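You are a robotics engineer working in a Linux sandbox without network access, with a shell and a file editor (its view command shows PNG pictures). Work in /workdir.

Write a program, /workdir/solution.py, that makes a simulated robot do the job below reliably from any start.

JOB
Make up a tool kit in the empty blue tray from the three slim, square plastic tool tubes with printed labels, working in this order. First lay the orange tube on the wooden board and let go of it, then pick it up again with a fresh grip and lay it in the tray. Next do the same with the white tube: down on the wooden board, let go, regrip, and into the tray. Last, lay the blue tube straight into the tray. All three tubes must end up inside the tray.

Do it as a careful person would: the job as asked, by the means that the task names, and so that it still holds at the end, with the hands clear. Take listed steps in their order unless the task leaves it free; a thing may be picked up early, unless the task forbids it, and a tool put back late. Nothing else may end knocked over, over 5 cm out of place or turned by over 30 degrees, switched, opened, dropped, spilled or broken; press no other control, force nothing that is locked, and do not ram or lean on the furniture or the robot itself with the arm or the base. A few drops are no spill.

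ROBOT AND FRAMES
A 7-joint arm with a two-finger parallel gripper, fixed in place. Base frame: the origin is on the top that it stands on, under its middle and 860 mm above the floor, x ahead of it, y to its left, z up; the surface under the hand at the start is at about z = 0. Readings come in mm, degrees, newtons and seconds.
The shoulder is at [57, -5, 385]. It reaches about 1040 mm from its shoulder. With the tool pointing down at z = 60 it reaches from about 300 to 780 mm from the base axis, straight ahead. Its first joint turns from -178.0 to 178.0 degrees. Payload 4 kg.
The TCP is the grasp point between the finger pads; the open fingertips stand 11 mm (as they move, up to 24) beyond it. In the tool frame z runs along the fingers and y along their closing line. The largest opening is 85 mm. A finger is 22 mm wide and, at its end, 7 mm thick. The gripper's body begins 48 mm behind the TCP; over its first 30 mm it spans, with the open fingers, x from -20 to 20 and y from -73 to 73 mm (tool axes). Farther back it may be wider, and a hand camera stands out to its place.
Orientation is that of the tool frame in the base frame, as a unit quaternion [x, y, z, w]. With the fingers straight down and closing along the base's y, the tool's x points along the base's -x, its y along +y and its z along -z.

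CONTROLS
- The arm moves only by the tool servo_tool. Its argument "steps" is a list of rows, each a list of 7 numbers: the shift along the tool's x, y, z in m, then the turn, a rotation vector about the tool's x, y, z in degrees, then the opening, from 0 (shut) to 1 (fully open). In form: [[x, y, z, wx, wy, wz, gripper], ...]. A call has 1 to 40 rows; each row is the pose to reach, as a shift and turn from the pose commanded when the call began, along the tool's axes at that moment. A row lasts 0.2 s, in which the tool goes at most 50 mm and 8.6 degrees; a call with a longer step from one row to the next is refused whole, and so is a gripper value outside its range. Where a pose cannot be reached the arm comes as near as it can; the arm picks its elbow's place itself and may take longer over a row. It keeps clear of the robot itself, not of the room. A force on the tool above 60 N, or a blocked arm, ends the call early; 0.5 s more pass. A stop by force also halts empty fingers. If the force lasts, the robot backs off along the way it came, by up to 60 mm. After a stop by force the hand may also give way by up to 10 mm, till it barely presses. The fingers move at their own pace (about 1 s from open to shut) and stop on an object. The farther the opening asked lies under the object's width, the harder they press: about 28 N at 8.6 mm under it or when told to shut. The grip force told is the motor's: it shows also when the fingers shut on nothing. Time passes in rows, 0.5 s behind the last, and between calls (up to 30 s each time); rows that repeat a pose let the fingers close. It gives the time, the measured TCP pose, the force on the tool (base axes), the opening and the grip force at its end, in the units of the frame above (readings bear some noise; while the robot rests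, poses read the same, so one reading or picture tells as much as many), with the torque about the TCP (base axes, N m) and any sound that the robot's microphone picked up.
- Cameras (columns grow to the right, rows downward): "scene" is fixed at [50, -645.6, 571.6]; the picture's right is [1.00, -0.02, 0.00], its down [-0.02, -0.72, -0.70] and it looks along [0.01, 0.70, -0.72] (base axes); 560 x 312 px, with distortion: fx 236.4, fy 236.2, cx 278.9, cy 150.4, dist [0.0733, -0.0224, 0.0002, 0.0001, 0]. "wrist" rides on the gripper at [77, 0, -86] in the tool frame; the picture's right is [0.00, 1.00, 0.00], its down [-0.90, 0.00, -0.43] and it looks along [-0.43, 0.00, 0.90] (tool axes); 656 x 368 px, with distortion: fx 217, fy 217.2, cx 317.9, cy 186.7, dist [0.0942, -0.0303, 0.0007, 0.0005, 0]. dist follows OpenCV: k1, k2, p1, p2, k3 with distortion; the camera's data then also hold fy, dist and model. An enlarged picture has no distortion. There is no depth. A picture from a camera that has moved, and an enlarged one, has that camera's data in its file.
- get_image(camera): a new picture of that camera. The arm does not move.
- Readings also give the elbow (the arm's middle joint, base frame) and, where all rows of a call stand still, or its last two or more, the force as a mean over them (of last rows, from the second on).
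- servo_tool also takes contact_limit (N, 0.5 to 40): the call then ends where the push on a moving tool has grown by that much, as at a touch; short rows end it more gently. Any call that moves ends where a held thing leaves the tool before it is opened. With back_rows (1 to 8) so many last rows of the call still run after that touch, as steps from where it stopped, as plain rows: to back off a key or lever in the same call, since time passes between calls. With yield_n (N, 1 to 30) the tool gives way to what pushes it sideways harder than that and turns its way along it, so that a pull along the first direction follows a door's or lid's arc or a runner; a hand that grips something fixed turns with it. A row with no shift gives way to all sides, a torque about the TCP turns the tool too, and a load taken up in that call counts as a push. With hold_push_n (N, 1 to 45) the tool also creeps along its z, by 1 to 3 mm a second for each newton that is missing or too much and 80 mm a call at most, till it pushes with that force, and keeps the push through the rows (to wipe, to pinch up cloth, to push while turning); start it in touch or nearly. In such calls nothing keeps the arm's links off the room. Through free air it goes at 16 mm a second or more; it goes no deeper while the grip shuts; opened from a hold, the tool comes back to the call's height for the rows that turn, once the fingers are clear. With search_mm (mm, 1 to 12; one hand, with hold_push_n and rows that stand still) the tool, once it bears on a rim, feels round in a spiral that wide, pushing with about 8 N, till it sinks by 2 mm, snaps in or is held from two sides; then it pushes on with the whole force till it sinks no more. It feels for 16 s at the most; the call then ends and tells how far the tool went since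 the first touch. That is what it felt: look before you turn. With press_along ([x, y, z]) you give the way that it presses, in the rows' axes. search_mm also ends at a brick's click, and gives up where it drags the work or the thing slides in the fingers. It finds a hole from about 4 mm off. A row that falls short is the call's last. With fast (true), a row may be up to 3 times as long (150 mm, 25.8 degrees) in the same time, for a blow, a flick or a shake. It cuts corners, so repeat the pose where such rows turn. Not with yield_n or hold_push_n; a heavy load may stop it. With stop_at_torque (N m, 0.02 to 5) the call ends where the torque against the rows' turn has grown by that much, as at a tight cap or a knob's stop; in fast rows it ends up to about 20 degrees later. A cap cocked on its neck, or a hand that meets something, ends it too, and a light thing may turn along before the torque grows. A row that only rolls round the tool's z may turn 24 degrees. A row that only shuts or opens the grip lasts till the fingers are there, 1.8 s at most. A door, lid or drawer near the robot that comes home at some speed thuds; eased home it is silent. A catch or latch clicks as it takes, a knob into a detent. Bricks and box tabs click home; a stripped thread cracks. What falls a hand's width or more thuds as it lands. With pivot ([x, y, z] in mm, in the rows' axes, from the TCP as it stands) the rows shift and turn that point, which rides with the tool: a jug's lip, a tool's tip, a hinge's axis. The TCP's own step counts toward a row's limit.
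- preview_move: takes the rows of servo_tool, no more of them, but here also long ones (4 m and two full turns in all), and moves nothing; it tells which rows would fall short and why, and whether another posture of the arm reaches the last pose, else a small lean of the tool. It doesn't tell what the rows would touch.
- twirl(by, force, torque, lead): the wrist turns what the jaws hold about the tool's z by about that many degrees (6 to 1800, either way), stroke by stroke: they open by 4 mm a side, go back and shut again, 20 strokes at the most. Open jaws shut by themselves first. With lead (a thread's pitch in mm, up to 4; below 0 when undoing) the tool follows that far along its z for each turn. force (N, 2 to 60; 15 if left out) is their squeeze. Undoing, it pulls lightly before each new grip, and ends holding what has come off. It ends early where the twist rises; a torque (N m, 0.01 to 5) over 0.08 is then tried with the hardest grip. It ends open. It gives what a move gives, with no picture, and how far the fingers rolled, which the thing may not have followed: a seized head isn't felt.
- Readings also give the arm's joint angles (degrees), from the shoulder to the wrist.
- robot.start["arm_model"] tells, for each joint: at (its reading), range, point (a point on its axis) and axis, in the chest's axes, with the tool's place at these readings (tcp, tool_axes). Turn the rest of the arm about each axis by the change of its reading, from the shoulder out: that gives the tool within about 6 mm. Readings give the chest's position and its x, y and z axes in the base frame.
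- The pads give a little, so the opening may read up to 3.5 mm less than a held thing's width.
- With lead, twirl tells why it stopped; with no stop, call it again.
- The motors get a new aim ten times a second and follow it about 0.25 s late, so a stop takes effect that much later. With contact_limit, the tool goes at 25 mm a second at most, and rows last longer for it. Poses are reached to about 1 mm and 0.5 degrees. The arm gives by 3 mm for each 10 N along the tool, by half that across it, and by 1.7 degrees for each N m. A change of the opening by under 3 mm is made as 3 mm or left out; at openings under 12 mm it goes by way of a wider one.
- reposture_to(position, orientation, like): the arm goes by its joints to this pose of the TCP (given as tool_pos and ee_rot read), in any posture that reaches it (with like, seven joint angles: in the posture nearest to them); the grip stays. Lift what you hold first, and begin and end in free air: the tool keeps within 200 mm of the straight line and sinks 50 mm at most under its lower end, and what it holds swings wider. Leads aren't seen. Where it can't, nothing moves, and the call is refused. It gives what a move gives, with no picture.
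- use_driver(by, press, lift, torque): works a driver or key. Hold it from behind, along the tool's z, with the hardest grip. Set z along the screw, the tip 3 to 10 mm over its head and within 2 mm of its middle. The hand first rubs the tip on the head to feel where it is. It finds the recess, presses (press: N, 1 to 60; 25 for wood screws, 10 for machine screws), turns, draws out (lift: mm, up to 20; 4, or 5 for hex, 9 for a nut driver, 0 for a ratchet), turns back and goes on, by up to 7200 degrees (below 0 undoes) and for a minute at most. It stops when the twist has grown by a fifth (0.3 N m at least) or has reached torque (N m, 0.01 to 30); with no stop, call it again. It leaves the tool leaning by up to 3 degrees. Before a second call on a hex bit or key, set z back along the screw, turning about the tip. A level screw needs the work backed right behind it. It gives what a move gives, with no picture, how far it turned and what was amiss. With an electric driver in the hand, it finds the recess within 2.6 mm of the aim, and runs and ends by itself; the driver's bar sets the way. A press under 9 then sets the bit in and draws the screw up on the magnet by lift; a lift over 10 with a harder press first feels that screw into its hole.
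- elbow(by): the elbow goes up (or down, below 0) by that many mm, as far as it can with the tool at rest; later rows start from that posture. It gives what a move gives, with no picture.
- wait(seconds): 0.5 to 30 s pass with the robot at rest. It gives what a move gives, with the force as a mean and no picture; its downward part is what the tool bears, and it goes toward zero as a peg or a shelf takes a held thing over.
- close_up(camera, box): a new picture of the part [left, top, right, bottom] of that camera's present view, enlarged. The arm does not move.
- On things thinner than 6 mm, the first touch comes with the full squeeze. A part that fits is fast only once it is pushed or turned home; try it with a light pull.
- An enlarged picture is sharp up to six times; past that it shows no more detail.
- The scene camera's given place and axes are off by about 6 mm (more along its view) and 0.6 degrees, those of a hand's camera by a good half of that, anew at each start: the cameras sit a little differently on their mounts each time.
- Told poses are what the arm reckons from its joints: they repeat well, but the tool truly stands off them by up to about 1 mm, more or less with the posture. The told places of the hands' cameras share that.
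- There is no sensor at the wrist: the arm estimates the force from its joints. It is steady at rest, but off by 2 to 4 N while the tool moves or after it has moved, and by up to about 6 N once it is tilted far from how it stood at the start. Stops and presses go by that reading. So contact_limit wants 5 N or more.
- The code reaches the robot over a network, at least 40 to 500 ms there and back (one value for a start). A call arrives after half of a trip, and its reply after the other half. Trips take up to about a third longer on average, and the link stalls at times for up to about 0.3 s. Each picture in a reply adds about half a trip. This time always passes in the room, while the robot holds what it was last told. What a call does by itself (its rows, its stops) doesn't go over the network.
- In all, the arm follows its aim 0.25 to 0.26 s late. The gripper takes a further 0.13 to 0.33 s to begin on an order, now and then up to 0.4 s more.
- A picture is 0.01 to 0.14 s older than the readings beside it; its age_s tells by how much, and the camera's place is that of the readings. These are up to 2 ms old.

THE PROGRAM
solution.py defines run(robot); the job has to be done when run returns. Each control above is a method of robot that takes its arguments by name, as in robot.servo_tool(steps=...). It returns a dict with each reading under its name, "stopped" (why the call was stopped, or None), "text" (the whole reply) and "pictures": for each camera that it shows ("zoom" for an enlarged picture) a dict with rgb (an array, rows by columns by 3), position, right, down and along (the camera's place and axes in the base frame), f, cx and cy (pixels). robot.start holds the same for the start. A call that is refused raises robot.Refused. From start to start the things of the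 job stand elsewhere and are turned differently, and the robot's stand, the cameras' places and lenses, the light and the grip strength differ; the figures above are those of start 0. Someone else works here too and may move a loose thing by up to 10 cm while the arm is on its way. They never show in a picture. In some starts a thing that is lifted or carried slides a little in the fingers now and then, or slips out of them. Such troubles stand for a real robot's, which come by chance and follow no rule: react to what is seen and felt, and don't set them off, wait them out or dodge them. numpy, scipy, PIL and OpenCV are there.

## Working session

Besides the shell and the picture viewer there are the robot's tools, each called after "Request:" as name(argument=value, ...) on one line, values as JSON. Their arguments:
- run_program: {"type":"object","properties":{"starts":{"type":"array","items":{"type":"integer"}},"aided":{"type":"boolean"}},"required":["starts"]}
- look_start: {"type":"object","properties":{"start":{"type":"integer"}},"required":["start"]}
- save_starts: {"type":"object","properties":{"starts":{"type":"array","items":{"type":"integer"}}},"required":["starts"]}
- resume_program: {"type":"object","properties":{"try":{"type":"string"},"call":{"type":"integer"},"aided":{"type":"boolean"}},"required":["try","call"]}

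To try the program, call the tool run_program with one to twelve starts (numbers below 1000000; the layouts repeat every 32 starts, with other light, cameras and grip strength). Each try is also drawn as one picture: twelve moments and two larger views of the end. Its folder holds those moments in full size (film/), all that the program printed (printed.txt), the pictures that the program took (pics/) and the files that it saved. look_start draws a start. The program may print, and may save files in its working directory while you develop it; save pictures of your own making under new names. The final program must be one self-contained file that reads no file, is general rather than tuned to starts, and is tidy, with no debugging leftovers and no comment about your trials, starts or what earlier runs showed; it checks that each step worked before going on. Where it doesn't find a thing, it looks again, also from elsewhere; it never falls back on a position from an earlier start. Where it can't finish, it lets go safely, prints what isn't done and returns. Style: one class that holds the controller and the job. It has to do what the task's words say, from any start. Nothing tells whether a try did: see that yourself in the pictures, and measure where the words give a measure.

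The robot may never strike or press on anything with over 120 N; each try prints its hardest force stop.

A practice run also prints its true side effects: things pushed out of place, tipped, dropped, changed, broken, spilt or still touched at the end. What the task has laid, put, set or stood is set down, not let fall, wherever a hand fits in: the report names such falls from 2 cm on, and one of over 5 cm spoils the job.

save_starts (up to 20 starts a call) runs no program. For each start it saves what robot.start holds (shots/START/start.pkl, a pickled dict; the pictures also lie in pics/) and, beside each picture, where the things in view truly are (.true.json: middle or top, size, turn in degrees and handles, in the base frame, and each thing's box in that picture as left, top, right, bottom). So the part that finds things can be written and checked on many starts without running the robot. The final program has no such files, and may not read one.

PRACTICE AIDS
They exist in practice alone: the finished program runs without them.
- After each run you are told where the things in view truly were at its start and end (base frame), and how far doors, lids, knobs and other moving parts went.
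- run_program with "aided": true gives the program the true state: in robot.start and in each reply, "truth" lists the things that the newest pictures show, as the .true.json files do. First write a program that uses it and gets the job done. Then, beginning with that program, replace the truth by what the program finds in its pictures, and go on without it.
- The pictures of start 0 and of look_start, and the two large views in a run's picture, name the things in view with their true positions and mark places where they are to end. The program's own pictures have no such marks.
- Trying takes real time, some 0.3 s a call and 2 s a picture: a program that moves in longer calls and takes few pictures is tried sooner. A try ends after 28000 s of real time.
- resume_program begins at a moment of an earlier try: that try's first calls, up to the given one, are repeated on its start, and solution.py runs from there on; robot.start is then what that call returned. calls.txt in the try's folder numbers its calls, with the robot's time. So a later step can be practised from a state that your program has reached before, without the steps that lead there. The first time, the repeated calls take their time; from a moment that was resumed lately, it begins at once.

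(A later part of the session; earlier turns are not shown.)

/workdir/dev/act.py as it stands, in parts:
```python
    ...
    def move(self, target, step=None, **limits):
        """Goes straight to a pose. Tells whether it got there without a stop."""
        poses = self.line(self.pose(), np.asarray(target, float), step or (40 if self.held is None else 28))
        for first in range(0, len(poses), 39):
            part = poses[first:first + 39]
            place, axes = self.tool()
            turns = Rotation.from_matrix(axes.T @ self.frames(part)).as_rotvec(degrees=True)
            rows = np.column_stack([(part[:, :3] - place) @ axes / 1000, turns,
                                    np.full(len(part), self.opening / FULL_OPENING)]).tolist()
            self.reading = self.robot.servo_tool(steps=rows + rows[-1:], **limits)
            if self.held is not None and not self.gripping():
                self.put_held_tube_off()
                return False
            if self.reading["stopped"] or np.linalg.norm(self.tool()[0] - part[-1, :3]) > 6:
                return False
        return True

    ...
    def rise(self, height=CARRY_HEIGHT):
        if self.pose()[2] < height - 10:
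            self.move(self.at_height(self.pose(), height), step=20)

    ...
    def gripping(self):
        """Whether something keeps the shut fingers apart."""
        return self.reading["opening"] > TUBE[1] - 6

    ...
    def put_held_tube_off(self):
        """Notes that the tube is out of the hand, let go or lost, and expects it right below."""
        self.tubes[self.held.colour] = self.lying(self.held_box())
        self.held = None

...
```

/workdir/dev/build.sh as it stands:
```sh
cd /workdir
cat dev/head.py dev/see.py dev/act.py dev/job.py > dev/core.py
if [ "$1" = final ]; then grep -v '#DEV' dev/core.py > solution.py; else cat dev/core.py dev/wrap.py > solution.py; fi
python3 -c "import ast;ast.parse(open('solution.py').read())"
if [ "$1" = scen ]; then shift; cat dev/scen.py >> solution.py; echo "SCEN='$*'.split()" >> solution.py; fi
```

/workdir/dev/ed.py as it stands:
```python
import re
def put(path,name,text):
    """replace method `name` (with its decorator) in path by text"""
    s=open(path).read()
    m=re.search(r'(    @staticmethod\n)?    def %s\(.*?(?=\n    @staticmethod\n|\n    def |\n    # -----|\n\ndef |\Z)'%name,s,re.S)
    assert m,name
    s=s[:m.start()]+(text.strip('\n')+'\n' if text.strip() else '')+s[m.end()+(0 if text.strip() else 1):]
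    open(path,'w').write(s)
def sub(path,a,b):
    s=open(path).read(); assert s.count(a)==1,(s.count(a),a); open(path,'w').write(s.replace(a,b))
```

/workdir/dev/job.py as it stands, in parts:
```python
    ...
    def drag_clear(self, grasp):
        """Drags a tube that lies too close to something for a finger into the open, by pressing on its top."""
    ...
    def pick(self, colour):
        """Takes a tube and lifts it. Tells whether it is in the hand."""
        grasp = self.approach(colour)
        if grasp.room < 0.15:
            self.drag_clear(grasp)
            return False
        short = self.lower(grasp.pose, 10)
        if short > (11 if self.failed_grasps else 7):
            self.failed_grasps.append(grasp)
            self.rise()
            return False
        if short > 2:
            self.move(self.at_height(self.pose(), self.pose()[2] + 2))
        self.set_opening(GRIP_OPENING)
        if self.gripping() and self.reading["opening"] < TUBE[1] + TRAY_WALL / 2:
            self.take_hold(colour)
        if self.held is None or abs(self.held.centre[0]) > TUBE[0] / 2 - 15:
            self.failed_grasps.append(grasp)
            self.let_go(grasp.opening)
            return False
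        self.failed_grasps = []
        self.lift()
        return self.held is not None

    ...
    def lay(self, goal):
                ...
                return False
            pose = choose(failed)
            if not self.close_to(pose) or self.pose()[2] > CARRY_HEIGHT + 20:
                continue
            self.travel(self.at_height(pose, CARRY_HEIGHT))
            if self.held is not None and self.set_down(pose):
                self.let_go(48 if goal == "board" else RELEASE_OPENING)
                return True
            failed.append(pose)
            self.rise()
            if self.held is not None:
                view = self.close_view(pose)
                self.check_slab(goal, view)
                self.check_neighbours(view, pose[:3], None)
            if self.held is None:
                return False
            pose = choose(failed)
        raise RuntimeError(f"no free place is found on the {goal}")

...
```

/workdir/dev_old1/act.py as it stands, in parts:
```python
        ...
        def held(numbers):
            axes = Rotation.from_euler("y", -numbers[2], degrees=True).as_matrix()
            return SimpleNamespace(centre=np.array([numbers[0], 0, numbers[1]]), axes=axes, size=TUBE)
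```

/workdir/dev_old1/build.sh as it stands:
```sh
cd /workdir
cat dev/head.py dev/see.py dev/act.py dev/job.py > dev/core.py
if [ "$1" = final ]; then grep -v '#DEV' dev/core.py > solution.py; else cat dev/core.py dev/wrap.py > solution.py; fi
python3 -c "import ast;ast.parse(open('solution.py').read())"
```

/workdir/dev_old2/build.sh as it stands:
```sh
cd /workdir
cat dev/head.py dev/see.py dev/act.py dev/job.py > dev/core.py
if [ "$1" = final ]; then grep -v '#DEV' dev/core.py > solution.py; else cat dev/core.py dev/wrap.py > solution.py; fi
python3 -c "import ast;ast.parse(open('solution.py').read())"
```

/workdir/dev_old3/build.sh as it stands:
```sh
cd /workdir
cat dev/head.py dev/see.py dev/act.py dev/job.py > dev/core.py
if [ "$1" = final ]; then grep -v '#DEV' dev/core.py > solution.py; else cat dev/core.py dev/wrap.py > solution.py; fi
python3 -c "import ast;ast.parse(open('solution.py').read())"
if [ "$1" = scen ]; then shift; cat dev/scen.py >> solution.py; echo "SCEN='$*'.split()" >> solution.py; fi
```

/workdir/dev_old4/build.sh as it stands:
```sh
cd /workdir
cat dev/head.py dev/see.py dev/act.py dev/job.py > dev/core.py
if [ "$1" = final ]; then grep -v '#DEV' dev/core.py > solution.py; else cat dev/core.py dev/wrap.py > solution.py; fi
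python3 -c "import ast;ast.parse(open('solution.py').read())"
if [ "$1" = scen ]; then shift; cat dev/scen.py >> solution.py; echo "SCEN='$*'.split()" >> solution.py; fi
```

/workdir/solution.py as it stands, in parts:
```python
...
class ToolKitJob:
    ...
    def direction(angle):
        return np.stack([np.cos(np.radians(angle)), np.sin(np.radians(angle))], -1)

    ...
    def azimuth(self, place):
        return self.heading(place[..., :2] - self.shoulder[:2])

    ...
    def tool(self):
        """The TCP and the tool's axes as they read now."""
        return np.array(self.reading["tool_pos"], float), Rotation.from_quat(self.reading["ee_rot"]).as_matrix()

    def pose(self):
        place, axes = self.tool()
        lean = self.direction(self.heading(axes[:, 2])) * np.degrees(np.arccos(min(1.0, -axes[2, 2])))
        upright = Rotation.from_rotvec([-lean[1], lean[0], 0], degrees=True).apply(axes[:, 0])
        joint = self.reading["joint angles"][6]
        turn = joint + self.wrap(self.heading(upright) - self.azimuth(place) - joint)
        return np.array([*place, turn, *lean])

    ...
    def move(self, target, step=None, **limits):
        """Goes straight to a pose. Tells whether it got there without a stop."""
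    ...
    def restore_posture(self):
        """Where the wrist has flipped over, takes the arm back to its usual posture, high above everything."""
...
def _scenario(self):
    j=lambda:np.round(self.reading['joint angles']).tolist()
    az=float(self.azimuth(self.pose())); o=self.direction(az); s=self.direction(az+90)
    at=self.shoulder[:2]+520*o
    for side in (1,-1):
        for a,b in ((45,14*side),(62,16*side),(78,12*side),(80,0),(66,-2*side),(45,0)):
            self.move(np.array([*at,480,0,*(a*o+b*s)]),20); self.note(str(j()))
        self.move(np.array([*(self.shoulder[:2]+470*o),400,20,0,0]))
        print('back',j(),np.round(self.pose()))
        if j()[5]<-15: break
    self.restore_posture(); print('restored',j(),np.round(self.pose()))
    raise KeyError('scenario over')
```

```bash
cd /workdir && cat > dev/scen3.py <<'E'


def _scenario(self):
    j=lambda:np.round(self.reading['joint angles']).tolist()
    az=float(self.azimuth(self.pose())); o=self.direction(az); s=self.direction(az+90)
    at=self.shoulder[:2]+520*o
    self.move(np.array([*at,480,40,*(50*o)]),20); a=j(); print('leaned',a)
    for d in(160,-160):
        try:
            self.reading=self.robot.reposture_to(position=self.reading['tool_pos'],orientation=self.reading['ee_rot'],like=[*a[:4],a[4]+d,-a[5],a[6]-d*np.sign(d*a[6])*np.sign(d)*np.sign(d)])
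        except self.robot.Refused as e: print('refused',e)
        print('forced',j())
        if j()[5]<0: break
    p=self.pose(); self.move(np.array([*(self.shoulder[:2]+470*o),400,p[3],0,0]))
    print('back',j(),np.round(self.pose()))
    self.restore_posture(); print('restored',j(),np.round(self.pose()))
    raise KeyError('scenario over')
E
sh dev/build.sh && cat dev/scen3.py >> solution.py && python3 -c "import ast;ast.parse(open('solution.py').read())"; python3 - <<'E'
import pickle
s=pickle.load(open('/workdir/shots/0/start.pkl','rb'))
print(s['arm_model']['range'])
E
```

```text
[[-175.0, 175.0], [-126.0, 126.0], [-175.0, 175.0], [2.0, 145.0], [-175.0, 175.0], [-117.0, 117.0], [-175.0, 175.0]]
```

Request:
run_program(starts=[125], aided=true)

```text
start 125: the program ran to its end; ended at 61 s after 23 calls; force stops 0; side effects: none; picture: runs/022_start125/film.png
truly, at the start (base frame, mm): tool tube middle [472.0, 361.0, 9.0], turned -158.0 degrees; wooden board top [427.0, 50.0, 30.0], turned 0.0 degrees; blue parts tray top [657.0, 370.0, 4.0], turned 0.0 degrees; tool tube middle [351.0, -150.0, 9.0], turned 21.0 degrees; tool tube middle [577.0, -174.0, 9.0], turned -30.0 degrees; lid middle [320.0, 400.0, 284.0], turned 50.0 degrees; water bottle middle [320.0, 400.0, 144.0], turned 50.0 degrees; water bottle middle [325.0, 495.0, 144.0], turned 150.0 degrees; lid middle [230.0, 380.0, 284.0], turned 0.0 degrees; water bottle middle [230.0, 380.0, 144.0], turned 0.0 degrees; water bottle middle [230.0, 475.0, 144.0], turned 100.0 degrees; parts tray middle [657.0, 370.0, 18.0], turned 0.0 degrees; steel flange middle [327.0, 80.0, 46.0], turned 0.0 degrees; wooden board middle [427.0, 50.0, 15.0], turned 3.0 degrees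; lid middle [-30.0, 450.0, 284.0], turned -160.0 degrees; water bottle middle [-30.0, 450.0, 144.0], turned -160.0 degrees
truly, at the end (base frame, mm): tool tube middle [472.0, 361.0, 9.0], turned -158.0 degrees; wooden board top [427.0, 50.0, 30.0], turned 0.0 degrees; blue parts tray top [657.0, 370.0, 4.0], turned 0.0 degrees; tool tube middle [351.0, -150.0, 9.0], turned 21.0 degrees; tool tube middle [577.0, -174.0, 9.0], turned -30.0 degrees
truly, parts that move: spray bottle trigger turns from 0 (shut) to 20 (open) degrees: -0 at the start, -0 to -0 on the way, -0 at the end
leaned [-19.0, -1.0, 9.0, 114.0, 0.0, 17.0, 40.0]
forced [-30.0, -1.0, -1.0, 114.0, 176.0, -16.0, -135.0]
back [-30.0, 1.0, -1.0, 109.0, 176.0, -27.0, -135.0] [ 512. -241.  469.   41.   38.  -19.]
restored [-21.0, 22.0, 11.0, 72.0, -4.0, 87.0, 4.0] [ 474. -221.  449.   -0.    0.   -0.]
  51.1 move [[ 475. -220.  400.   41.    0.    0.]] -> False now [ 511 | EXC KeyError('scenario over') | ..2
```

```bash
cd /workdir && python3 - <<'E'
import sys; sys.path.insert(0,'dev')
from ed import *
sub('dev/act.py','''            if self.held is not None and not self.gripping():
                self.put_held_tube_off()''','''            if self.held is not None and not self.gripping():
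                print(f"The {self.held.colour} tube has slipped out of the fingers.")
                self.put_held_tube_off()''')
sub('dev/job.py','''        if grasp.room < 0.15:
            self.drag_clear(grasp)''','''        if grasp.room < 0.15:
            print(f"The {colour} tube has to be drawn clear first.")
            self.drag_clear(grasp)''')
sub('dev/job.py','''        if short > (11 if self.failed_grasps else 7):
''','''        if short > (11 if self.failed_grasps else 7):
            print(f"The fingers are held up above the {colour} tube.")
''')
sub('dev/job.py','''TUBE[0] / 2 - 15:
''','''TUBE[0] / 2 - 15:
            print(f"The fingers have missed the {colour} tube.")
''')
sub('dev/job.py','''            failed.append(pose)
            self.rise()
            if self.held is not None:
''','''            failed.append(pose)
            self.rise()
            if self.held is not None:
                print(f"The {self.held.colour} tube does not come to rest there.")
''')
E
sh dev/build.sh final && awk 'length>120' solution.py; grep -n -i -E 'DEV|dbg|truth|open\(|pickle|trial|todo' solution.py; wc -l solution.py; md5sum solution.py; cp solution.py dev/final_v1.py
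```

```text
1310 solution.py
9f820afd0cc4d3f8487e5c04299b9ab1  solution.py
```

Request:
run_program(starts=[128,129,130,131,132,133,134,135,136,137,138,139])

```text
start 128: the program ran to its end; ended at 272 s after 130 calls; force stops 0; side effects: none; picture: runs/023_start128/film.png
truly, at the start (base frame, mm): tool tube middle [376.0, 267.0, 9.0], turned -179.0 degrees; wooden board top [350.0, 50.0, 30.0], turned 0.0 degrees; blue parts tray top [601.0, 473.0, 4.0], turned -89.0 degrees; tool tube middle [324.0, -279.0, 9.0], turned -105.0 degrees; tool tube middle [569.0, -251.0, 9.0], turned -173.0 degrees; anodised end cover middle [460.0, 50.0, 41.0], turned 12.0 degrees; wooden board middle [350.0, 50.0, 15.0], turned 3.0 degrees; steel flange middle [250.0, 80.0, 46.0], turned 0.0 degrees
truly, at the end (base frame, mm): tool tube middle [602.0, 467.0, 13.0], turned 136.0 degrees; wooden board top [350.0, 50.0, 30.0], turned 0.0 degrees; blue parts tray top [601.0, 473.0, 4.0], turned -89.0 degrees; tool tube middle [548.0, 460.0, 13.0], turned -28.0 degrees; tool tube middle [657.0, 479.0, 13.0], turned 137.0 degrees; parts tray middle [601.0, 473.0, 18.0], turned -89.0 degrees; lid middle [325.0, 495.0, 284.0], turned 150.0 degrees; water bottle middle [325.0, 495.0, 144.0], turned 150.0 degrees; lid middle [320.0, 400.0, 284.0], turned 50.0 degrees; water bottle middle [320.0, 400.0, 144.0], turned 50.0 degrees; water bottle middle [230.0, 475.0, 144.0], turned 100.0 degrees; water bottle middle [230.0, 380.0, 144.0], turned 0.0 degrees
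truly, parts that move: spray bottle trigger turns from 0 (shut) to 20 (open) degrees: -0 at the start, -0 to -0 on the way, -0 at the end
The fingers have missed the orange tube.
The orange, the white and the blue tube lie in the tray.

start 129: the program ran to its end; ended at 242 s after 115 calls; force stops 0; side effects: none; picture: runs/023_start129/film.png
truly, at the start (base frame, mm): tool tube middle [441.0, 325.0, 9.0], turned -84.0 degrees; wooden board top [369.0, 50.0, 30.0], turned 0.0 degrees; blue parts tray top [616.0, 419.0, 4.0], turned -83.0 degrees; tool tube middle [397.0, -331.0, 9.0], turned 166.0 degrees; tool tube middle [590.0, -157.0, 9.0], turned -176.0 degrees; anodised end cover middle [479.0, 50.0, 41.0], turned 12.0 degrees; wooden board middle [369.0, 50.0, 15.0], turned 3.0 degrees; steel flange middle [269.0, 80.0, 46.0], turned 0.0 degrees
truly, at the end (base frame, mm): tool tube middle [639.0, 446.0, 13.0], turned -173.0 degrees; wooden board top [369.0, 50.0, 30.0], turned 0.0 degrees; blue parts tray top [616.0, 419.0, 4.0], turned -83.0 degrees; tool tube middle [663.0, 400.0, 13.0], turned -158.0 degrees; tool tube middle [575.0, 395.0, 13.0], turned -158.0 degrees; parts tray middle [616.0, 419.0, 18.0], turned -83.0 degrees; lid middle [320.0, 400.0, 284.0], turned 50.0 degrees; water bottle middle [320.0, 400.0, 144.0], turned 50.0 degrees; water bottle middle [325.0, 495.0, 144.0], turned 150.0 degrees; water bottle middle [230.0, 380.0, 144.0], turned 0.0 degrees; water bottle middle [230.0, 475.0, 144.0], turned 100.0 degrees; anodised end cover middle [479.0, 50.0, 41.0], turned 12.0 degrees
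truly, parts that move: spray bottle trigger turns from 0 (shut) to 20 (open) degrees: -0 at the start, -0 to -0 on the way, -0 at the end; workbench end cabinet top drawer slides from 0 (shut) to 410 (open) mm: 0 at the start, 0 to 0 on the way, 0 at the end; workbench end cabinet second drawer slides from 0 (shut) to 410 (open) mm: 0 at the start, 0 to 0 on the way, 0 at the end; workbench end cabinet third drawer slides from 0 (shut) to 410 (open) mm: 0 at the start, 0 to 0 on the way, 0 at the end
The orange, the white and the blue tube lie in the tray.

start 130: the program ran to its end; ended at 278 s after 128 calls; force stops 0; side effects: none; picture: runs/023_start130/film.png
truly, at the start (base frame, mm): tool tube middle [371.0, 365.0, 9.0], turned -97.0 degrees; wooden board top [350.0, -59.0, 30.0], turned 0.0 degrees; blue parts tray top [581.0, 404.0, 4.0], turned 174.0 degrees; tool tube middle [303.0, -288.0, 9.0], turned -33.0 degrees; tool tube middle [582.0, -296.0, 9.0], turned 13.0 degrees; lid middle [270.0, 400.0, 284.0], turned 50.0 degrees; water bottle middle [270.0, 400.0, 144.0], turned 50.0 degrees; water bottle middle [180.0, 380.0, 144.0], turned 0.0 degrees; water bottle middle [275.0, 495.0, 144.0], turned 150.0 degrees; water bottle middle [180.0, 475.0, 144.0], turned 100.0 degrees; parts tray middle [581.0, 404.0, 18.0], turned 174.0 degrees; steel flange middle [250.0, -29.0, 46.0], turned 0.0 degrees; anodised end cover middle [460.0, -59.0, 41.0], turned 12.0 degrees; wooden board middle [350.0, -59.0, 15.0], turned 3.0 degrees
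truly, at the end (base frame, mm): tool tube middle [582.0, 403.0, 13.0], turned -67.0 degrees; wooden board top [350.0, -59.0, 30.0], turned 0.0 degrees; blue parts tray top [581.0, 404.0, 4.0], turned 174.0 degrees; tool tube middle [552.0, 361.0, 13.0], turned -81.0 degrees; tool tube middle [610.0, 449.0, 13.0], turned -82.0 degrees; parts tray middle [581.0, 404.0, 18.0], turned 174.0 degrees; lid middle [270.0, 400.0, 284.0], turned 50.0 degrees; water bottle middle [275.0, 495.0, 144.0], turned 150.0 degrees; water bottle middle [270.0, 400.0, 144.0], turned 50.0 degrees; water bottle middle [180.0, 475.0, 144.0], turned 100.0 degrees; water bottle middle [180.0, 380.0, 144.0], turned 0.0 degrees
truly, parts that move: workbench end cabinet third drawer slides from 0 (shut) to 410 (open) mm: 0 at the start, 0 to 0 on the way, 0 at the end
The white tube has to be drawn clear first.
The orange, the white and the blue tube lie in the tray.

start 131: the program ran to its end; ended at 206 s after 118 calls; force stops 0; side effects: none; picture: runs/023_start131/film.png
truly, at the start (base frame, mm): tool tube middle [455.0, -78.0, 9.0], turned -176.0 degrees; wooden board top [250.0, -245.0, 30.0], turned -45.0 degrees; blue parts tray top [639.0, -105.0, 4.0], turned 139.0 degrees; tool tube middle [62.0, -342.0, 9.0], turned -37.0 degrees; tool tube middle [272.0, -585.0, 9.0], turned 123.0 degrees; anodised end cover middle [328.0, -322.0, 41.0], turned -33.0 degrees; wooden board middle [250.0, -245.0, 15.0], turned -42.0 degrees; steel flange middle [201.0, -153.0, 46.0], turned -45.0 degrees
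truly, at the end (base frame, mm): tool tube middle [627.0, -157.0, 13.0], turned -131.0 degrees; wooden board top [250.0, -245.0, 30.0], turned -45.0 degrees; blue parts tray top [639.0, -105.0, 4.0], turned 139.0 degrees; tool tube middle [655.0, -58.0, 13.0], turned 64.0 degrees; tool tube middle [590.0, -124.0, 13.0], turned -116.0 degrees; parts tray middle [639.0, -105.0, 18.0], turned 139.0 degrees; water bottle middle [474.0, 92.0, 144.0], turned 5.0 degrees; water bottle middle [544.0, 156.0, 144.0], turned 105.0 degrees; water bottle middle [396.0, 142.0, 144.0], turned -45.0 degrees; water bottle middle [463.0, 209.0, 144.0], turned 55.0 degrees; anodised end cover middle [328.0, -322.0, 41.0], turned -33.0 degrees; wooden board middle [250.0, -245.0, 15.0], turned -42.0 degrees
The orange, the white and the blue tube lie in the tray.

start 132: the program ran to its end; ended at 221 s after 127 calls; force stops 0; side effects: none; picture: runs/023_start132/film.png
truly, at the start (base frame, mm): tool tube middle [466.0, 188.0, 9.0], turned 174.0 degrees; wooden board top [400.0, -22.0, 30.0], turned 0.0 degrees; blue parts tray top [626.0, 385.0, 4.0], turned -88.0 degrees; tool tube middle [325.0, -322.0, 9.0], turned -25.0 degrees; tool tube middle [715.0, -210.0, 9.0], turned 87.0 degrees; anodised end cover middle [510.0, -22.0, 41.0], turned 12.0 degrees; wooden board middle [400.0, -22.0, 15.0], turned 3.0 degrees; steel flange middle [300.0, 8.0, 46.0], turned 0.0 degrees
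truly, at the end (base frame, mm): tool tube middle [582.0, 409.0, 13.0], turned -178.0 degrees; wooden board top [400.0, -22.0, 30.0], turned 0.0 degrees; blue parts tray top [626.0, 385.0, 4.0], turned -88.0 degrees; tool tube middle [672.0, 370.0, 13.0], turned -13.0 degrees; tool tube middle [584.0, 360.0, 13.0], turned 167.0 degrees; parts tray middle [626.0, 385.0, 18.0], turned -88.0 degrees; lid middle [320.0, 400.0, 284.0], turned 50.0 degrees; water bottle middle [320.0, 400.0, 144.0], turned 50.0 degrees; water bottle middle [325.0, 495.0, 144.0], turned 150.0 degrees; water bottle middle [230.0, 380.0, 144.0], turned 0.0 degrees; water bottle middle [230.0, 475.0, 144.0], turned 100.0 degrees
truly, parts that move: workbench end cabinet top drawer slides from 0 (shut) to 410 (open) mm: 0 at the start, 0 to 0 on the way, 0 at the end; workbench end cabinet second drawer slides from 0 (shut) to 410 (open) mm: 0 at the start, 0 to 0 on the way, 0 at the end; workbench end cabinet third drawer slides from 0 (shut) to 410 (open) mm: 0 at the start, 0 to 0 on the way, 0 at the end
The white tube has slipped out of the fingers.
The orange, the white and the blue tube lie in the tray.

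start 133: the program ran to its end; ended at 213 s after 119 calls; force stops 0; side effects: none; picture: runs/023_start133/film.png
truly, at the start (base frame, mm): tool tube middle [430.0, 239.0, 9.0], turned 6.0 degrees; wooden board top [400.0, -11.0, 30.0], turned 0.0 degrees; blue parts tray top [631.0, 375.0, 4.0], turned -155.0 degrees; tool tube middle [413.0, -339.0, 9.0], turned -174.0 degrees; tool tube middle [555.0, -239.0, 9.0], turned 110.0 degrees; anodised end cover middle [510.0, -11.0, 41.0], turned 12.0 degrees; wooden board middle [400.0, -11.0, 15.0], turned 3.0 degrees; steel flange middle [300.0, 19.0, 46.0], turned 0.0 degrees; lid middle [320.0, 400.0, 284.0], turned 50.0 degrees; parts tray middle [631.0, 375.0, 18.0], turned -155.0 degrees; water bottle middle [320.0, 400.0, 144.0], turned 50.0 degrees; lid middle [230.0, 380.0, 284.0], turned 0.0 degrees
truly, at the end (base frame, mm): tool tube middle [671.0, 345.0, 13.0], turned -65.0 degrees; wooden board top [400.0, -11.0, 30.0], turned 0.0 degrees; blue parts tray top [631.0, 375.0, 4.0], turned -155.0 degrees; tool tube middle [626.0, 328.0, 13.0], turned -51.0 degrees; tool tube middle [591.0, 417.0, 13.0], turned 129.0 degrees; parts tray middle [631.0, 375.0, 18.0], turned -155.0 degrees; lid middle [320.0, 400.0, 284.0], turned 50.0 degrees; water bottle middle [320.0, 400.0, 144.0], turned 50.0 degrees; lid middle [325.0, 495.0, 284.0], turned 150.0 degrees; water bottle middle [325.0, 495.0, 144.0], turned 150.0 degrees; lid middle [230.0, 380.0, 284.0], turned 0.0 degrees; water bottle middle [230.0, 380.0, 144.0], turned 0.0 degrees; lid middle [230.0, 475.0, 284.0], turned 100.0 degrees; water bottle middle [230.0, 475.0, 144.0], turned 100.0 degrees
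truly, parts that move: workbench end cabinet top drawer slides from 0 (shut) to 410 (open) mm: 0 at the start, 0 to 0 on the way, 0 at the end; workbench end cabinet second drawer slides from 0 (shut) to 410 (open) mm: 0 at the start, 0 to 0 on the way, 0 at the end; workbench end cabinet third drawer slides from 0 (shut) to 410 (open) mm: 0 at the start, 0 to 0 on the way, 0 at the end
The orange, the white and the blue tube lie in the tray.

start 134: the program ran to its end; ended at 204 s after 114 calls; force stops 0; side effects: none; picture: runs/023_start134/film.png
truly, at the start (base frame, mm): tool tube middle [463.0, 368.0, 9.0], turned -90.0 degrees; wooden board top [400.0, 84.0, 30.0], turned 0.0 degrees; blue parts tray top [636.0, 331.0, 4.0], turned -87.0 degrees; tool tube middle [375.0, -262.0, 9.0], turned 125.0 degrees; tool tube middle [525.0, -156.0, 9.0], turned -133.0 degrees; anodised end cover middle [510.0, 84.0, 41.0], turned 12.0 degrees; wooden board middle [400.0, 84.0, 15.0], turned 3.0 degrees; steel flange middle [300.0, 114.0, 46.0], turned 0.0 degrees; parts tray middle [636.0, 331.0, 18.0], turned -87.0 degrees
truly, at the end (base frame, mm): tool tube middle [671.0, 358.0, 13.0], turned -177.0 degrees; wooden board top [400.0, 84.0, 30.0], turned 0.0 degrees; blue parts tray top [636.0, 331.0, 4.0], turned -87.0 degrees; tool tube middle [684.0, 310.0, 13.0], turned -162.0 degrees; tool tube middle [592.0, 312.0, 13.0], turned -162.0 degrees; parts tray middle [636.0, 331.0, 18.0], turned -87.0 degrees; anodised end cover middle [510.0, 84.0, 41.0], turned 12.0 degrees; water bottle middle [320.0, 400.0, 144.0], turned 50.0 degrees; water bottle middle [325.0, 495.0, 144.0], turned 150.0 degrees; wooden board middle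 [400.0, 84.0, 15.0], turned 3.0 degrees; water bottle middle [230.0, 380.0, 144.0], turned 0.0 degrees; steel flange middle [300.0, 114.0, 46.0], turned 0.0 degrees
truly, parts that move: spray bottle trigger turns from 0 (shut) to 20 (open) degrees: -0 at the start, -0 to -0 on the way, -0 at the end; workbench end cabinet second drawer slides from 0 (shut) to 410 (open) mm: 0 at the start, 0 to 0 on the way, 0 at the end; workbench end cabinet third drawer slides from 0 (shut) to 410 (open) mm: 0 at the start, 0 to 0 on the way, 0 at the end
The orange, the white and the blue tube lie in the tray.

start 135: the program ran to its end; ended at 259 s after 125 calls; force stops 0; side effects: none; picture: runs/023_start135/film.png
truly, at the start (base frame, mm): tool tube middle [478.0, 404.0, 9.0], turned 135.0 degrees; wooden board top [400.0, 17.0, 30.0], turned 0.0 degrees; blue parts tray top [647.0, 375.0, 4.0], turned 8.0 degrees; tool tube middle [341.0, -216.0, 9.0], turned 166.0 degrees; tool tube middle [499.0, -165.0, 9.0], turned -172.0 degrees; anodised end cover middle [510.0, 17.0, 41.0], turned 12.0 degrees; wooden board middle [400.0, 17.0, 15.0], turned 3.0 degrees; steel flange middle [300.0, 47.0, 46.0], turned 0.0 degrees
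truly, at the end (base frame, mm): tool tube middle [677.0, 333.0, 13.0], turned 97.0 degrees; wooden board top [400.0, 17.0, 30.0], turned 0.0 degrees; blue parts tray top [647.0, 375.0, 4.0], turned 8.0 degrees; tool tube middle [622.0, 419.0, 13.0], turned -67.0 degrees; tool tube middle [629.0, 325.0, 13.0], turned -68.0 degrees; parts tray middle [647.0, 375.0, 18.0], turned 8.0 degrees; lid middle [320.0, 400.0, 284.0], turned 50.0 degrees; water bottle middle [320.0, 400.0, 144.0], turned 50.0 degrees; lid middle [325.0, 495.0, 284.0], turned 150.0 degrees; water bottle middle [325.0, 495.0, 144.0], turned 150.0 degrees; anodised end cover middle [510.0, 17.0, 41.0], turned 12.0 degrees; lid middle [230.0, 380.0, 284.0], turned 0.0 degrees; water bottle middle [230.0, 380.0, 144.0], turned 0.0 degrees
The fingers have missed the orange tube.
The orange, the white and the blue tube lie in the tray.

start 136: the program ran to its end; ended at 266 s after 146 calls; force stops 0; side effects: none; picture: runs/023_start136/film.png
truly, at the start (base frame, mm): tool tube middle [202.0, 431.0, 9.0], turned -135.0 degrees; wooden board top [321.0, 245.0, 30.0], turned 45.0 degrees; blue parts tray top [127.0, 726.0, 4.0], turned 124.0 degrees; tool tube middle [417.0, 73.0, 9.0], turned -126.0 degrees; tool tube middle [583.0, 332.0, 9.0], turned -46.0 degrees; water bottle middle [-56.0, 509.0, 144.0], turned 95.0 degrees; anodised end cover middle [399.0, 322.0, 41.0], turned 57.0 degrees; water bottle middle [-106.0, 431.0, 144.0], turned 45.0 degrees; steel flange middle [229.0, 195.0, 46.0], turned 45.0 degrees; wooden board middle [321.0, 245.0, 15.0], turned 48.0 degrees; parts tray middle [127.0, 726.0, 18.0], turned 124.0 degrees
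truly, at the end (base frame, mm): tool tube middle [76.0, 722.0, 13.0], turned -146.0 degrees; wooden board top [321.0, 245.0, 30.0], turned 45.0 degrees; blue parts tray top [127.0, 726.0, 4.0], turned 124.0 degrees; tool tube middle [105.0, 682.0, 13.0], turned 19.0 degrees; tool tube middle [177.0, 738.0, 13.0], turned 19.0 degrees; parts tray middle [127.0, 726.0, 18.0], turned 124.0 degrees; water bottle middle [-56.0, 509.0, 144.0], turned 95.0 degrees; water bottle middle [-120.0, 580.0, 144.0], turned -165.0 degrees; water bottle middle [-106.0, 431.0, 144.0], turned 45.0 degrees; water bottle middle [-173.0, 499.0, 144.0], turned 145.0 degrees; anodised end cover middle [399.0, 322.0, 41.0], turned 57.0 degrees
truly, parts that move: workbench end cabinet top drawer slides from 0 (shut) to 410 (open) mm: 0 at the start, 0 to 0 on the way, 0 at the end; workbench end cabinet second drawer slides from 0 (shut) to 410 (open) mm: 0 at the start, 0 to 0 on the way, 0 at the end; workbench end cabinet third drawer slides from 0 (shut) to 410 (open) mm: 0 at the start, 0 to 0 on the way, 0 at the end
The orange tube has slipped out of the fingers.
The blue tube has slipped out of the fingers.
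The orange, the white and the blue tube lie in the tray.

start 137: the program ran to its end; ended at 260 s after 129 calls; force stops 0; side effects: none; picture: runs/023_start137/film.png
truly, at the start (base frame, mm): tool tube middle [460.0, 259.0, 9.0], turned 90.0 degrees; wooden board top [400.0, 9.0, 30.0], turned 0.0 degrees; blue parts tray top [620.0, 330.0, 4.0], turned 145.0 degrees; tool tube middle [421.0, -270.0, 9.0], turned 142.0 degrees; tool tube middle [550.0, -271.0, 9.0], turned 84.0 degrees; anodised end cover middle [510.0, 9.0, 41.0], turned 12.0 degrees; wooden board middle [400.0, 9.0, 15.0], turned 3.0 degrees; steel flange middle [300.0, 39.0, 46.0], turned 0.0 degrees; parts tray middle [620.0, 330.0, 18.0], turned 145.0 degrees; lid middle [320.0, 400.0, 284.0], turned 50.0 degrees; water bottle middle [320.0, 400.0, 144.0], turned 50.0 degrees; lid middle [230.0, 380.0, 284.0], turned 0.0 degrees
truly, at the end (base frame, mm): tool tube middle [621.0, 374.0, 13.0], turned 55.0 degrees; wooden board top [400.0, 9.0, 30.0], turned 0.0 degrees; blue parts tray top [620.0, 330.0, 4.0], turned 145.0 degrees; tool tube middle [667.0, 355.0, 13.0], turned -109.0 degrees; tool tube middle [610.0, 286.0, 13.0], turned 70.0 degrees; parts tray middle [620.0, 330.0, 18.0], turned 145.0 degrees; lid middle [320.0, 400.0, 284.0], turned 50.0 degrees; water bottle middle [320.0, 400.0, 144.0], turned 50.0 degrees; lid middle [325.0, 495.0, 284.0], turned 150.0 degrees; water bottle middle [325.0, 495.0, 144.0], turned 150.0 degrees; anodised end cover middle [510.0, 9.0, 41.0], turned 12.0 degrees; lid middle [230.0, 380.0, 284.0], turned 0.0 degrees; water bottle middle [230.0, 380.0, 144.0], turned 0.0 degrees; lid middle [230.0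, 475.0, 284.0], turned 100.0 degrees; water bottle middle [230.0, 475.0, 144.0], turned 100.0 degrees; wooden board middle [400.0, 9.0, 15.0], turned 3.0 degrees
truly, parts that move: spray bottle trigger turns from 0 (shut) to 20 (open) degrees: -0 at the start, -0 to -0 on the way, -0 at the end
The orange, the white and the blue tube lie in the tray.

start 138: the program ran to its end; ended at 223 s after 116 calls; force stops 0; side effects: none; picture: runs/023_start138/film.png
truly, at the start (base frame, mm): tool tube middle [52.0, 554.0, 9.0], turned 155.0 degrees; wooden board top [303.0, 263.0, 30.0], turned 45.0 degrees; blue parts tray top [167.0, 660.0, 4.0], turned 39.0 degrees; tool tube middle [447.0, 48.0, 9.0], turned 131.0 degrees; tool tube middle [604.0, 249.0, 9.0], turned 110.0 degrees; lid middle [-56.0, 509.0, 284.0], turned 95.0 degrees; water bottle middle [-56.0, 509.0, 144.0], turned 95.0 degrees; water bottle middle [-120.0, 580.0, 144.0], turned -165.0 degrees; water bottle middle [-106.0, 431.0, 144.0], turned 45.0 degrees; water bottle middle [-173.0, 499.0, 144.0], turned 145.0 degrees; parts tray middle [167.0, 660.0, 18.0], turned 39.0 degrees; aluminium block middle [-198.0, 297.0, 20.0], turned 140.0 degrees; lid middle [-339.0, 297.0, 284.0], turned -115.0 degrees; steel flange middle [211.0, 214.0, 46.0], turned 45.0 degrees
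truly, at the end (base frame, mm): tool tube middle [155.0, 715.0, 13.0], turned 144.0 degrees; wooden board top [303.0, 263.0, 30.0], turned 45.0 degrees; blue parts tray top [167.0, 660.0, 4.0], turned 39.0 degrees; tool tube middle [119.0, 680.0, 13.0], turned -51.0 degrees; tool tube middle [197.0, 634.0, 13.0], turned 129.0 degrees; parts tray middle [167.0, 660.0, 18.0], turned 39.0 degrees; water bottle middle [-56.0, 509.0, 144.0], turned 95.0 degrees; water bottle middle [-120.0, 580.0, 144.0], turned -165.0 degrees; water bottle middle [-106.0, 431.0, 144.0], turned 45.0 degrees; water bottle middle [-173.0, 499.0, 144.0], turned 145.0 degrees; anodised end cover middle [380.0, 341.0, 41.0], turned 57.0 degrees; wooden board middle [303.0, 263.0, 15.0], turned 48.0 degrees
truly, parts that move: workbench end cabinet top drawer slides from 0 (shut) to 410 (open) mm: 0 at the start, 0 to 0 on the way, 0 at the end; workbench end cabinet second drawer slides from 0 (shut) to 410 (open) mm: 0 at the start, 0 to 0 on the way, 0 at the end; workbench end cabinet third drawer slides from 0 (shut) to 410 (open) mm: 0 at the start, 0 to 0 on the way, 0 at the end
The orange, the white and the blue tube lie in the tray.

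start 139: the program ran to its end; ended at 255 s after 141 calls; force stops 0; side effects: none; picture: runs/023_start139/film.png
truly, at the start (base frame, mm): tool tube middle [462.0, 418.0, 9.0], turned 87.0 degrees; wooden board top [400.0, 85.0, 30.0], turned 0.0 degrees; blue parts tray top [597.0, 403.0, 4.0], turned -178.0 degrees; tool tube middle [408.0, -286.0, 9.0], turned 118.0 degrees; tool tube middle [627.0, -200.0, 9.0], turned -53.0 degrees; anodised end cover middle [510.0, 85.0, 41.0], turned 12.0 degrees; wooden board middle [400.0, 85.0, 15.0], turned 3.0 degrees
truly, at the end (base frame, mm): tool tube middle [625.0, 386.0, 13.0], turned 92.0 degrees; wooden board top [400.0, 85.0, 30.0], turned 0.0 degrees; blue parts tray top [597.0, 403.0, 4.0], turned -178.0 degrees; tool tube middle [574.0, 365.0, 13.0], turned -72.0 degrees; tool tube middle [577.0, 452.0, 13.0], turned -72.0 degrees; parts tray middle [597.0, 403.0, 18.0], turned -178.0 degrees; lid middle [325.0, 495.0, 284.0], turned 150.0 degrees; lid middle [320.0, 400.0, 284.0], turned 50.0 degrees; water bottle middle [325.0, 495.0, 144.0], turned 150.0 degrees; water bottle middle [320.0, 400.0, 144.0], turned 50.0 degrees; lid middle [230.0, 475.0, 284.0], turned 100.0 degrees; lid middle [230.0, 380.0, 284.0], turned 0.0 degrees; water bottle middle [230.0, 475.0, 144.0], turned 100.0 degrees; water bottle middle [230.0, 380.0, 144.0], turned 0.0 degrees; anodised end cover middle [510.0, 85.0, 41.0], turned 12.0 degrees; wooden board middle [400.0, 85.0, 15.0], turned 3.0 degrees
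truly, parts that move: spray bottle trigger turns from 0 (shut) to 20 (open) degrees: -0 at the start, -0 to -0 on the way, -0 at the end
The orange tube has slipped out of the fingers.
The orange tube has slipped out of the fingers.
The orange, the white and the blue tube lie in the tray.
```

```bash
cd /workdir && ls runs/023_start130 runs/023_start130/film; ls runs/023_start130/pics | head -8; head -12 runs/023_start130/calls.txt | cut -c1-200; cat runs/023_start130/printed.txt
```

```text
runs/023_start130:
calls.txt
film
film.png
pics
printed.txt
solution.py

runs/023_start130/film:
00_0s.png
01_22s.png
02_50s.png
03_67s.png
04_84s.png
05_105s.png
06_121s.png
07_147s.png
08_175s.png
09_209s.png
10_246s.png
11_278s.png
000_scene.json
000_scene.png
000_wrist.json
000_wrist.png
007_wrist.json
007_wrist.png
010_wrist.json
010_wrist.png
1 2.3 s servo_tool
2 3.9 s servo_tool
3 7.0 s servo_tool
4 10.1 s servo_tool
5 11.5 s servo_tool
6 11.9 s get_image
7 14.4 s servo_tool
8 14.8 s get_image
9 17.3 s servo_tool
10 18.6 s servo_tool
11 19.1 s get_image
12 21.6 s servo_tool
The white tube has to be drawn clear first.
The orange, the white and the blue tube lie in the tray.
```

View /workdir/runs/023_start130/film.png

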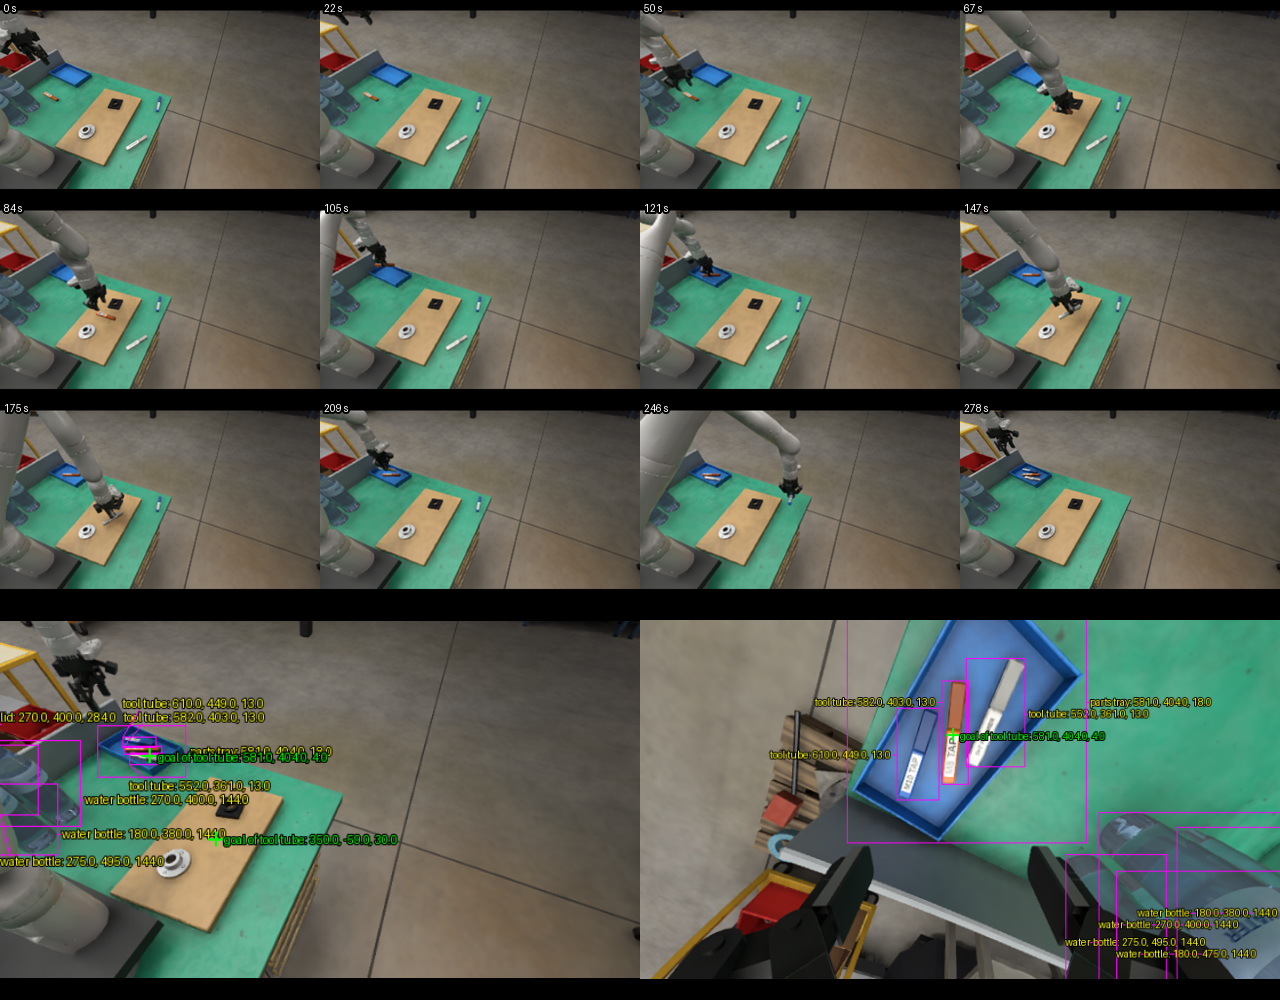

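```bash
cd /workdir && cat > dev/sheet.py <<'E'
import sys,glob,cv2,numpy as np,os
run=sys.argv[1]; t0,t1=float(sys.argv[2]),float(sys.argv[3])
calls={int(l.split()[0]):(float(l.split()[1]),l.split()[3]) for l in open(f'runs/{run}/calls.txt')}
ims=[]
for f in sorted(glob.glob(f'runs/{run}/pics/*_wrist.png')):
    k=int(os.path.basename(f)[:3]); c=calls.get(k-1,(0,''))
    if t0<=c[0]<=t1:
        im=cv2.resize(cv2.imread(f),None,fx=.6,fy=.6,interpolation=cv2.INTER_AREA); cv2.putText(im,f'{k} {c[0]:.0f}s',(4,16),0,.5,(0,255,255),1); ims.append(im)
while len(ims)%4: ims.append(ims[0]*0)
cv2.imwrite('dev/v.png',np.vstack([np.hstack(ims[i:i+4]) for i in range(0,len(ims),4)])); print(len(ims))
E
ls runs/023_start130/pics | grep wrist.png | tr '\n' ' '; grep get_image runs/023_start130/calls.txt | cut -d' ' -f1,2 | tr '\n' ';'; python3 dev/sheet.py 023_start130 125 200
```

```text
000_wrist.png 007_wrist.png 010_wrist.png 013_wrist.png 016_wrist.png 018_wrist.png 021_wrist.png 023_wrist.png 027_wrist.png 033_wrist.png 039_wrist.png 048_wrist.png 050_wrist.png 056_wrist.png 064_wrist.png 073_wrist.png 076_wrist.png 081_wrist.png 087_wrist.png 095_wrist.png 099_wrist.png 109_wrist.png 114_wrist.png 119_wrist.png 125_wrist.png 133_wrist.png 136_wrist.png 140_wrist.png 145_wrist.png 154_wrist.png 159_wrist.png 6 11.9;8 14.8;11 19.1;13 22.0;15 25.1;17 28.6;19 32.0;22 48.1;26 57.7;30 67.2;37 81.7;39 84.2;43 93.7;49 106.8;56 123.5;58 130.3;62 139.8;67 148.7;74 163.4;77 167.0;86 184.3;90 189.5;94 199.1;99 210.4;106 226.6;108 232.4;112 241.8;116 253.4;124 270.7;128 277.4;8
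```

View /workdir/dev/v.png

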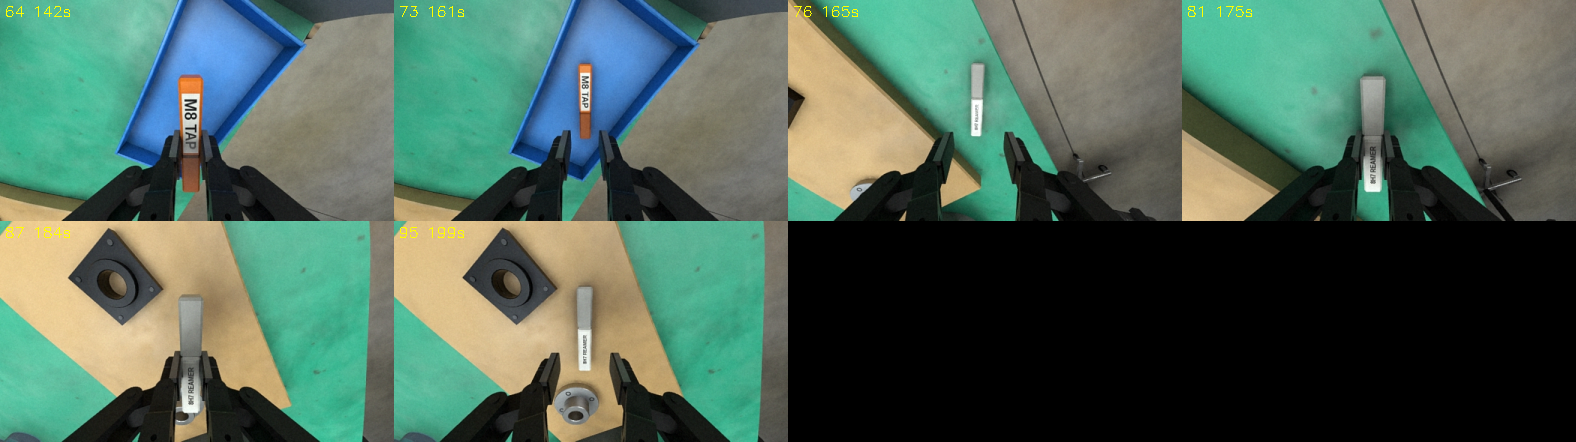

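```bash
cd /workdir && cat > dev/sheet.py <<'E'
import sys,glob,cv2,numpy as np,os
run=sys.argv[1]; t0,t1=float(sys.argv[2]),float(sys.argv[3])
times=[float(l.split()[1]) for l in open(f'runs/{run}/calls.txt') if 'get_image' in l]
ims=[]
for k,(t,f) in enumerate(zip(times,sorted(glob.glob(f'runs/{run}/pics/*_wrist.png'))[1:])):
    if t0<=t<=t1:
        im=cv2.resize(cv2.imread(f),None,fx=.6,fy=.6,interpolation=cv2.INTER_AREA); cv2.putText(im,f'#{k} {t:.0f}s',(4,16),0,.5,(0,255,255),1); ims.append(im)
while len(ims)%4: ims.append(ims[0]*0)
cv2.imwrite('dev/v.png',np.vstack([np.hstack(ims[i:i+4]) for i in range(0,len(ims),4)])); print(len(ims))
E
sh dev/build.sh
```

```text
(no output)
```

Request:
run_program(starts=[130], aided=true)

```text
start 130: the program ran to its end; ended at 277 s after 128 calls; force stops 0; side effects: none; picture: runs/024_start130/film.png
truly, at the start (base frame, mm): tool tube middle [371.0, 365.0, 9.0], turned -97.0 degrees; wooden board top [350.0, -59.0, 30.0], turned 0.0 degrees; blue parts tray top [581.0, 404.0, 4.0], turned 174.0 degrees; tool tube middle [303.0, -288.0, 9.0], turned -33.0 degrees; tool tube middle [582.0, -296.0, 9.0], turned 13.0 degrees; lid middle [270.0, 400.0, 284.0], turned 50.0 degrees; water bottle middle [270.0, 400.0, 144.0], turned 50.0 degrees; water bottle middle [180.0, 380.0, 144.0], turned 0.0 degrees; water bottle middle [275.0, 495.0, 144.0], turned 150.0 degrees; water bottle middle [180.0, 475.0, 144.0], turned 100.0 degrees; parts tray middle [581.0, 404.0, 18.0], turned 174.0 degrees; steel flange middle [250.0, -29.0, 46.0], turned 0.0 degrees; anodised end cover middle [460.0, -59.0, 41.0], turned 12.0 degrees; wooden board middle [350.0, -59.0, 15.0], turned 3.0 degrees
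truly, at the end (base frame, mm): tool tube middle [581.0, 404.0, 13.0], turned -66.0 degrees; wooden board top [350.0, -59.0, 30.0], turned 0.0 degrees; blue parts tray top [581.0, 404.0, 4.0], turned 173.0 degrees; tool tube middle [552.0, 363.0, 13.0], turned 98.0 degrees; tool tube middle [611.0, 451.0, 13.0], turned -81.0 degrees; parts tray middle [581.0, 404.0, 18.0], turned 173.0 degrees; lid middle [270.0, 400.0, 284.0], turned 50.0 degrees; water bottle middle [275.0, 495.0, 144.0], turned 150.0 degrees; water bottle middle [270.0, 400.0, 144.0], turned 50.0 degrees; water bottle middle [180.0, 475.0, 144.0], turned 100.0 degrees; water bottle middle [180.0, 380.0, 144.0], turned 0.0 degrees
truly, parts that move: workbench end cabinet third drawer slides from 0 (shut) to 410 (open) mm: 0 at the start, 0 to 0 on the way, 0 at the end
The fingers have missed the blue tube.
The orange, the white and the blue tube lie in the tray.
 221.5 >> search_tube [blue] | ..1
```

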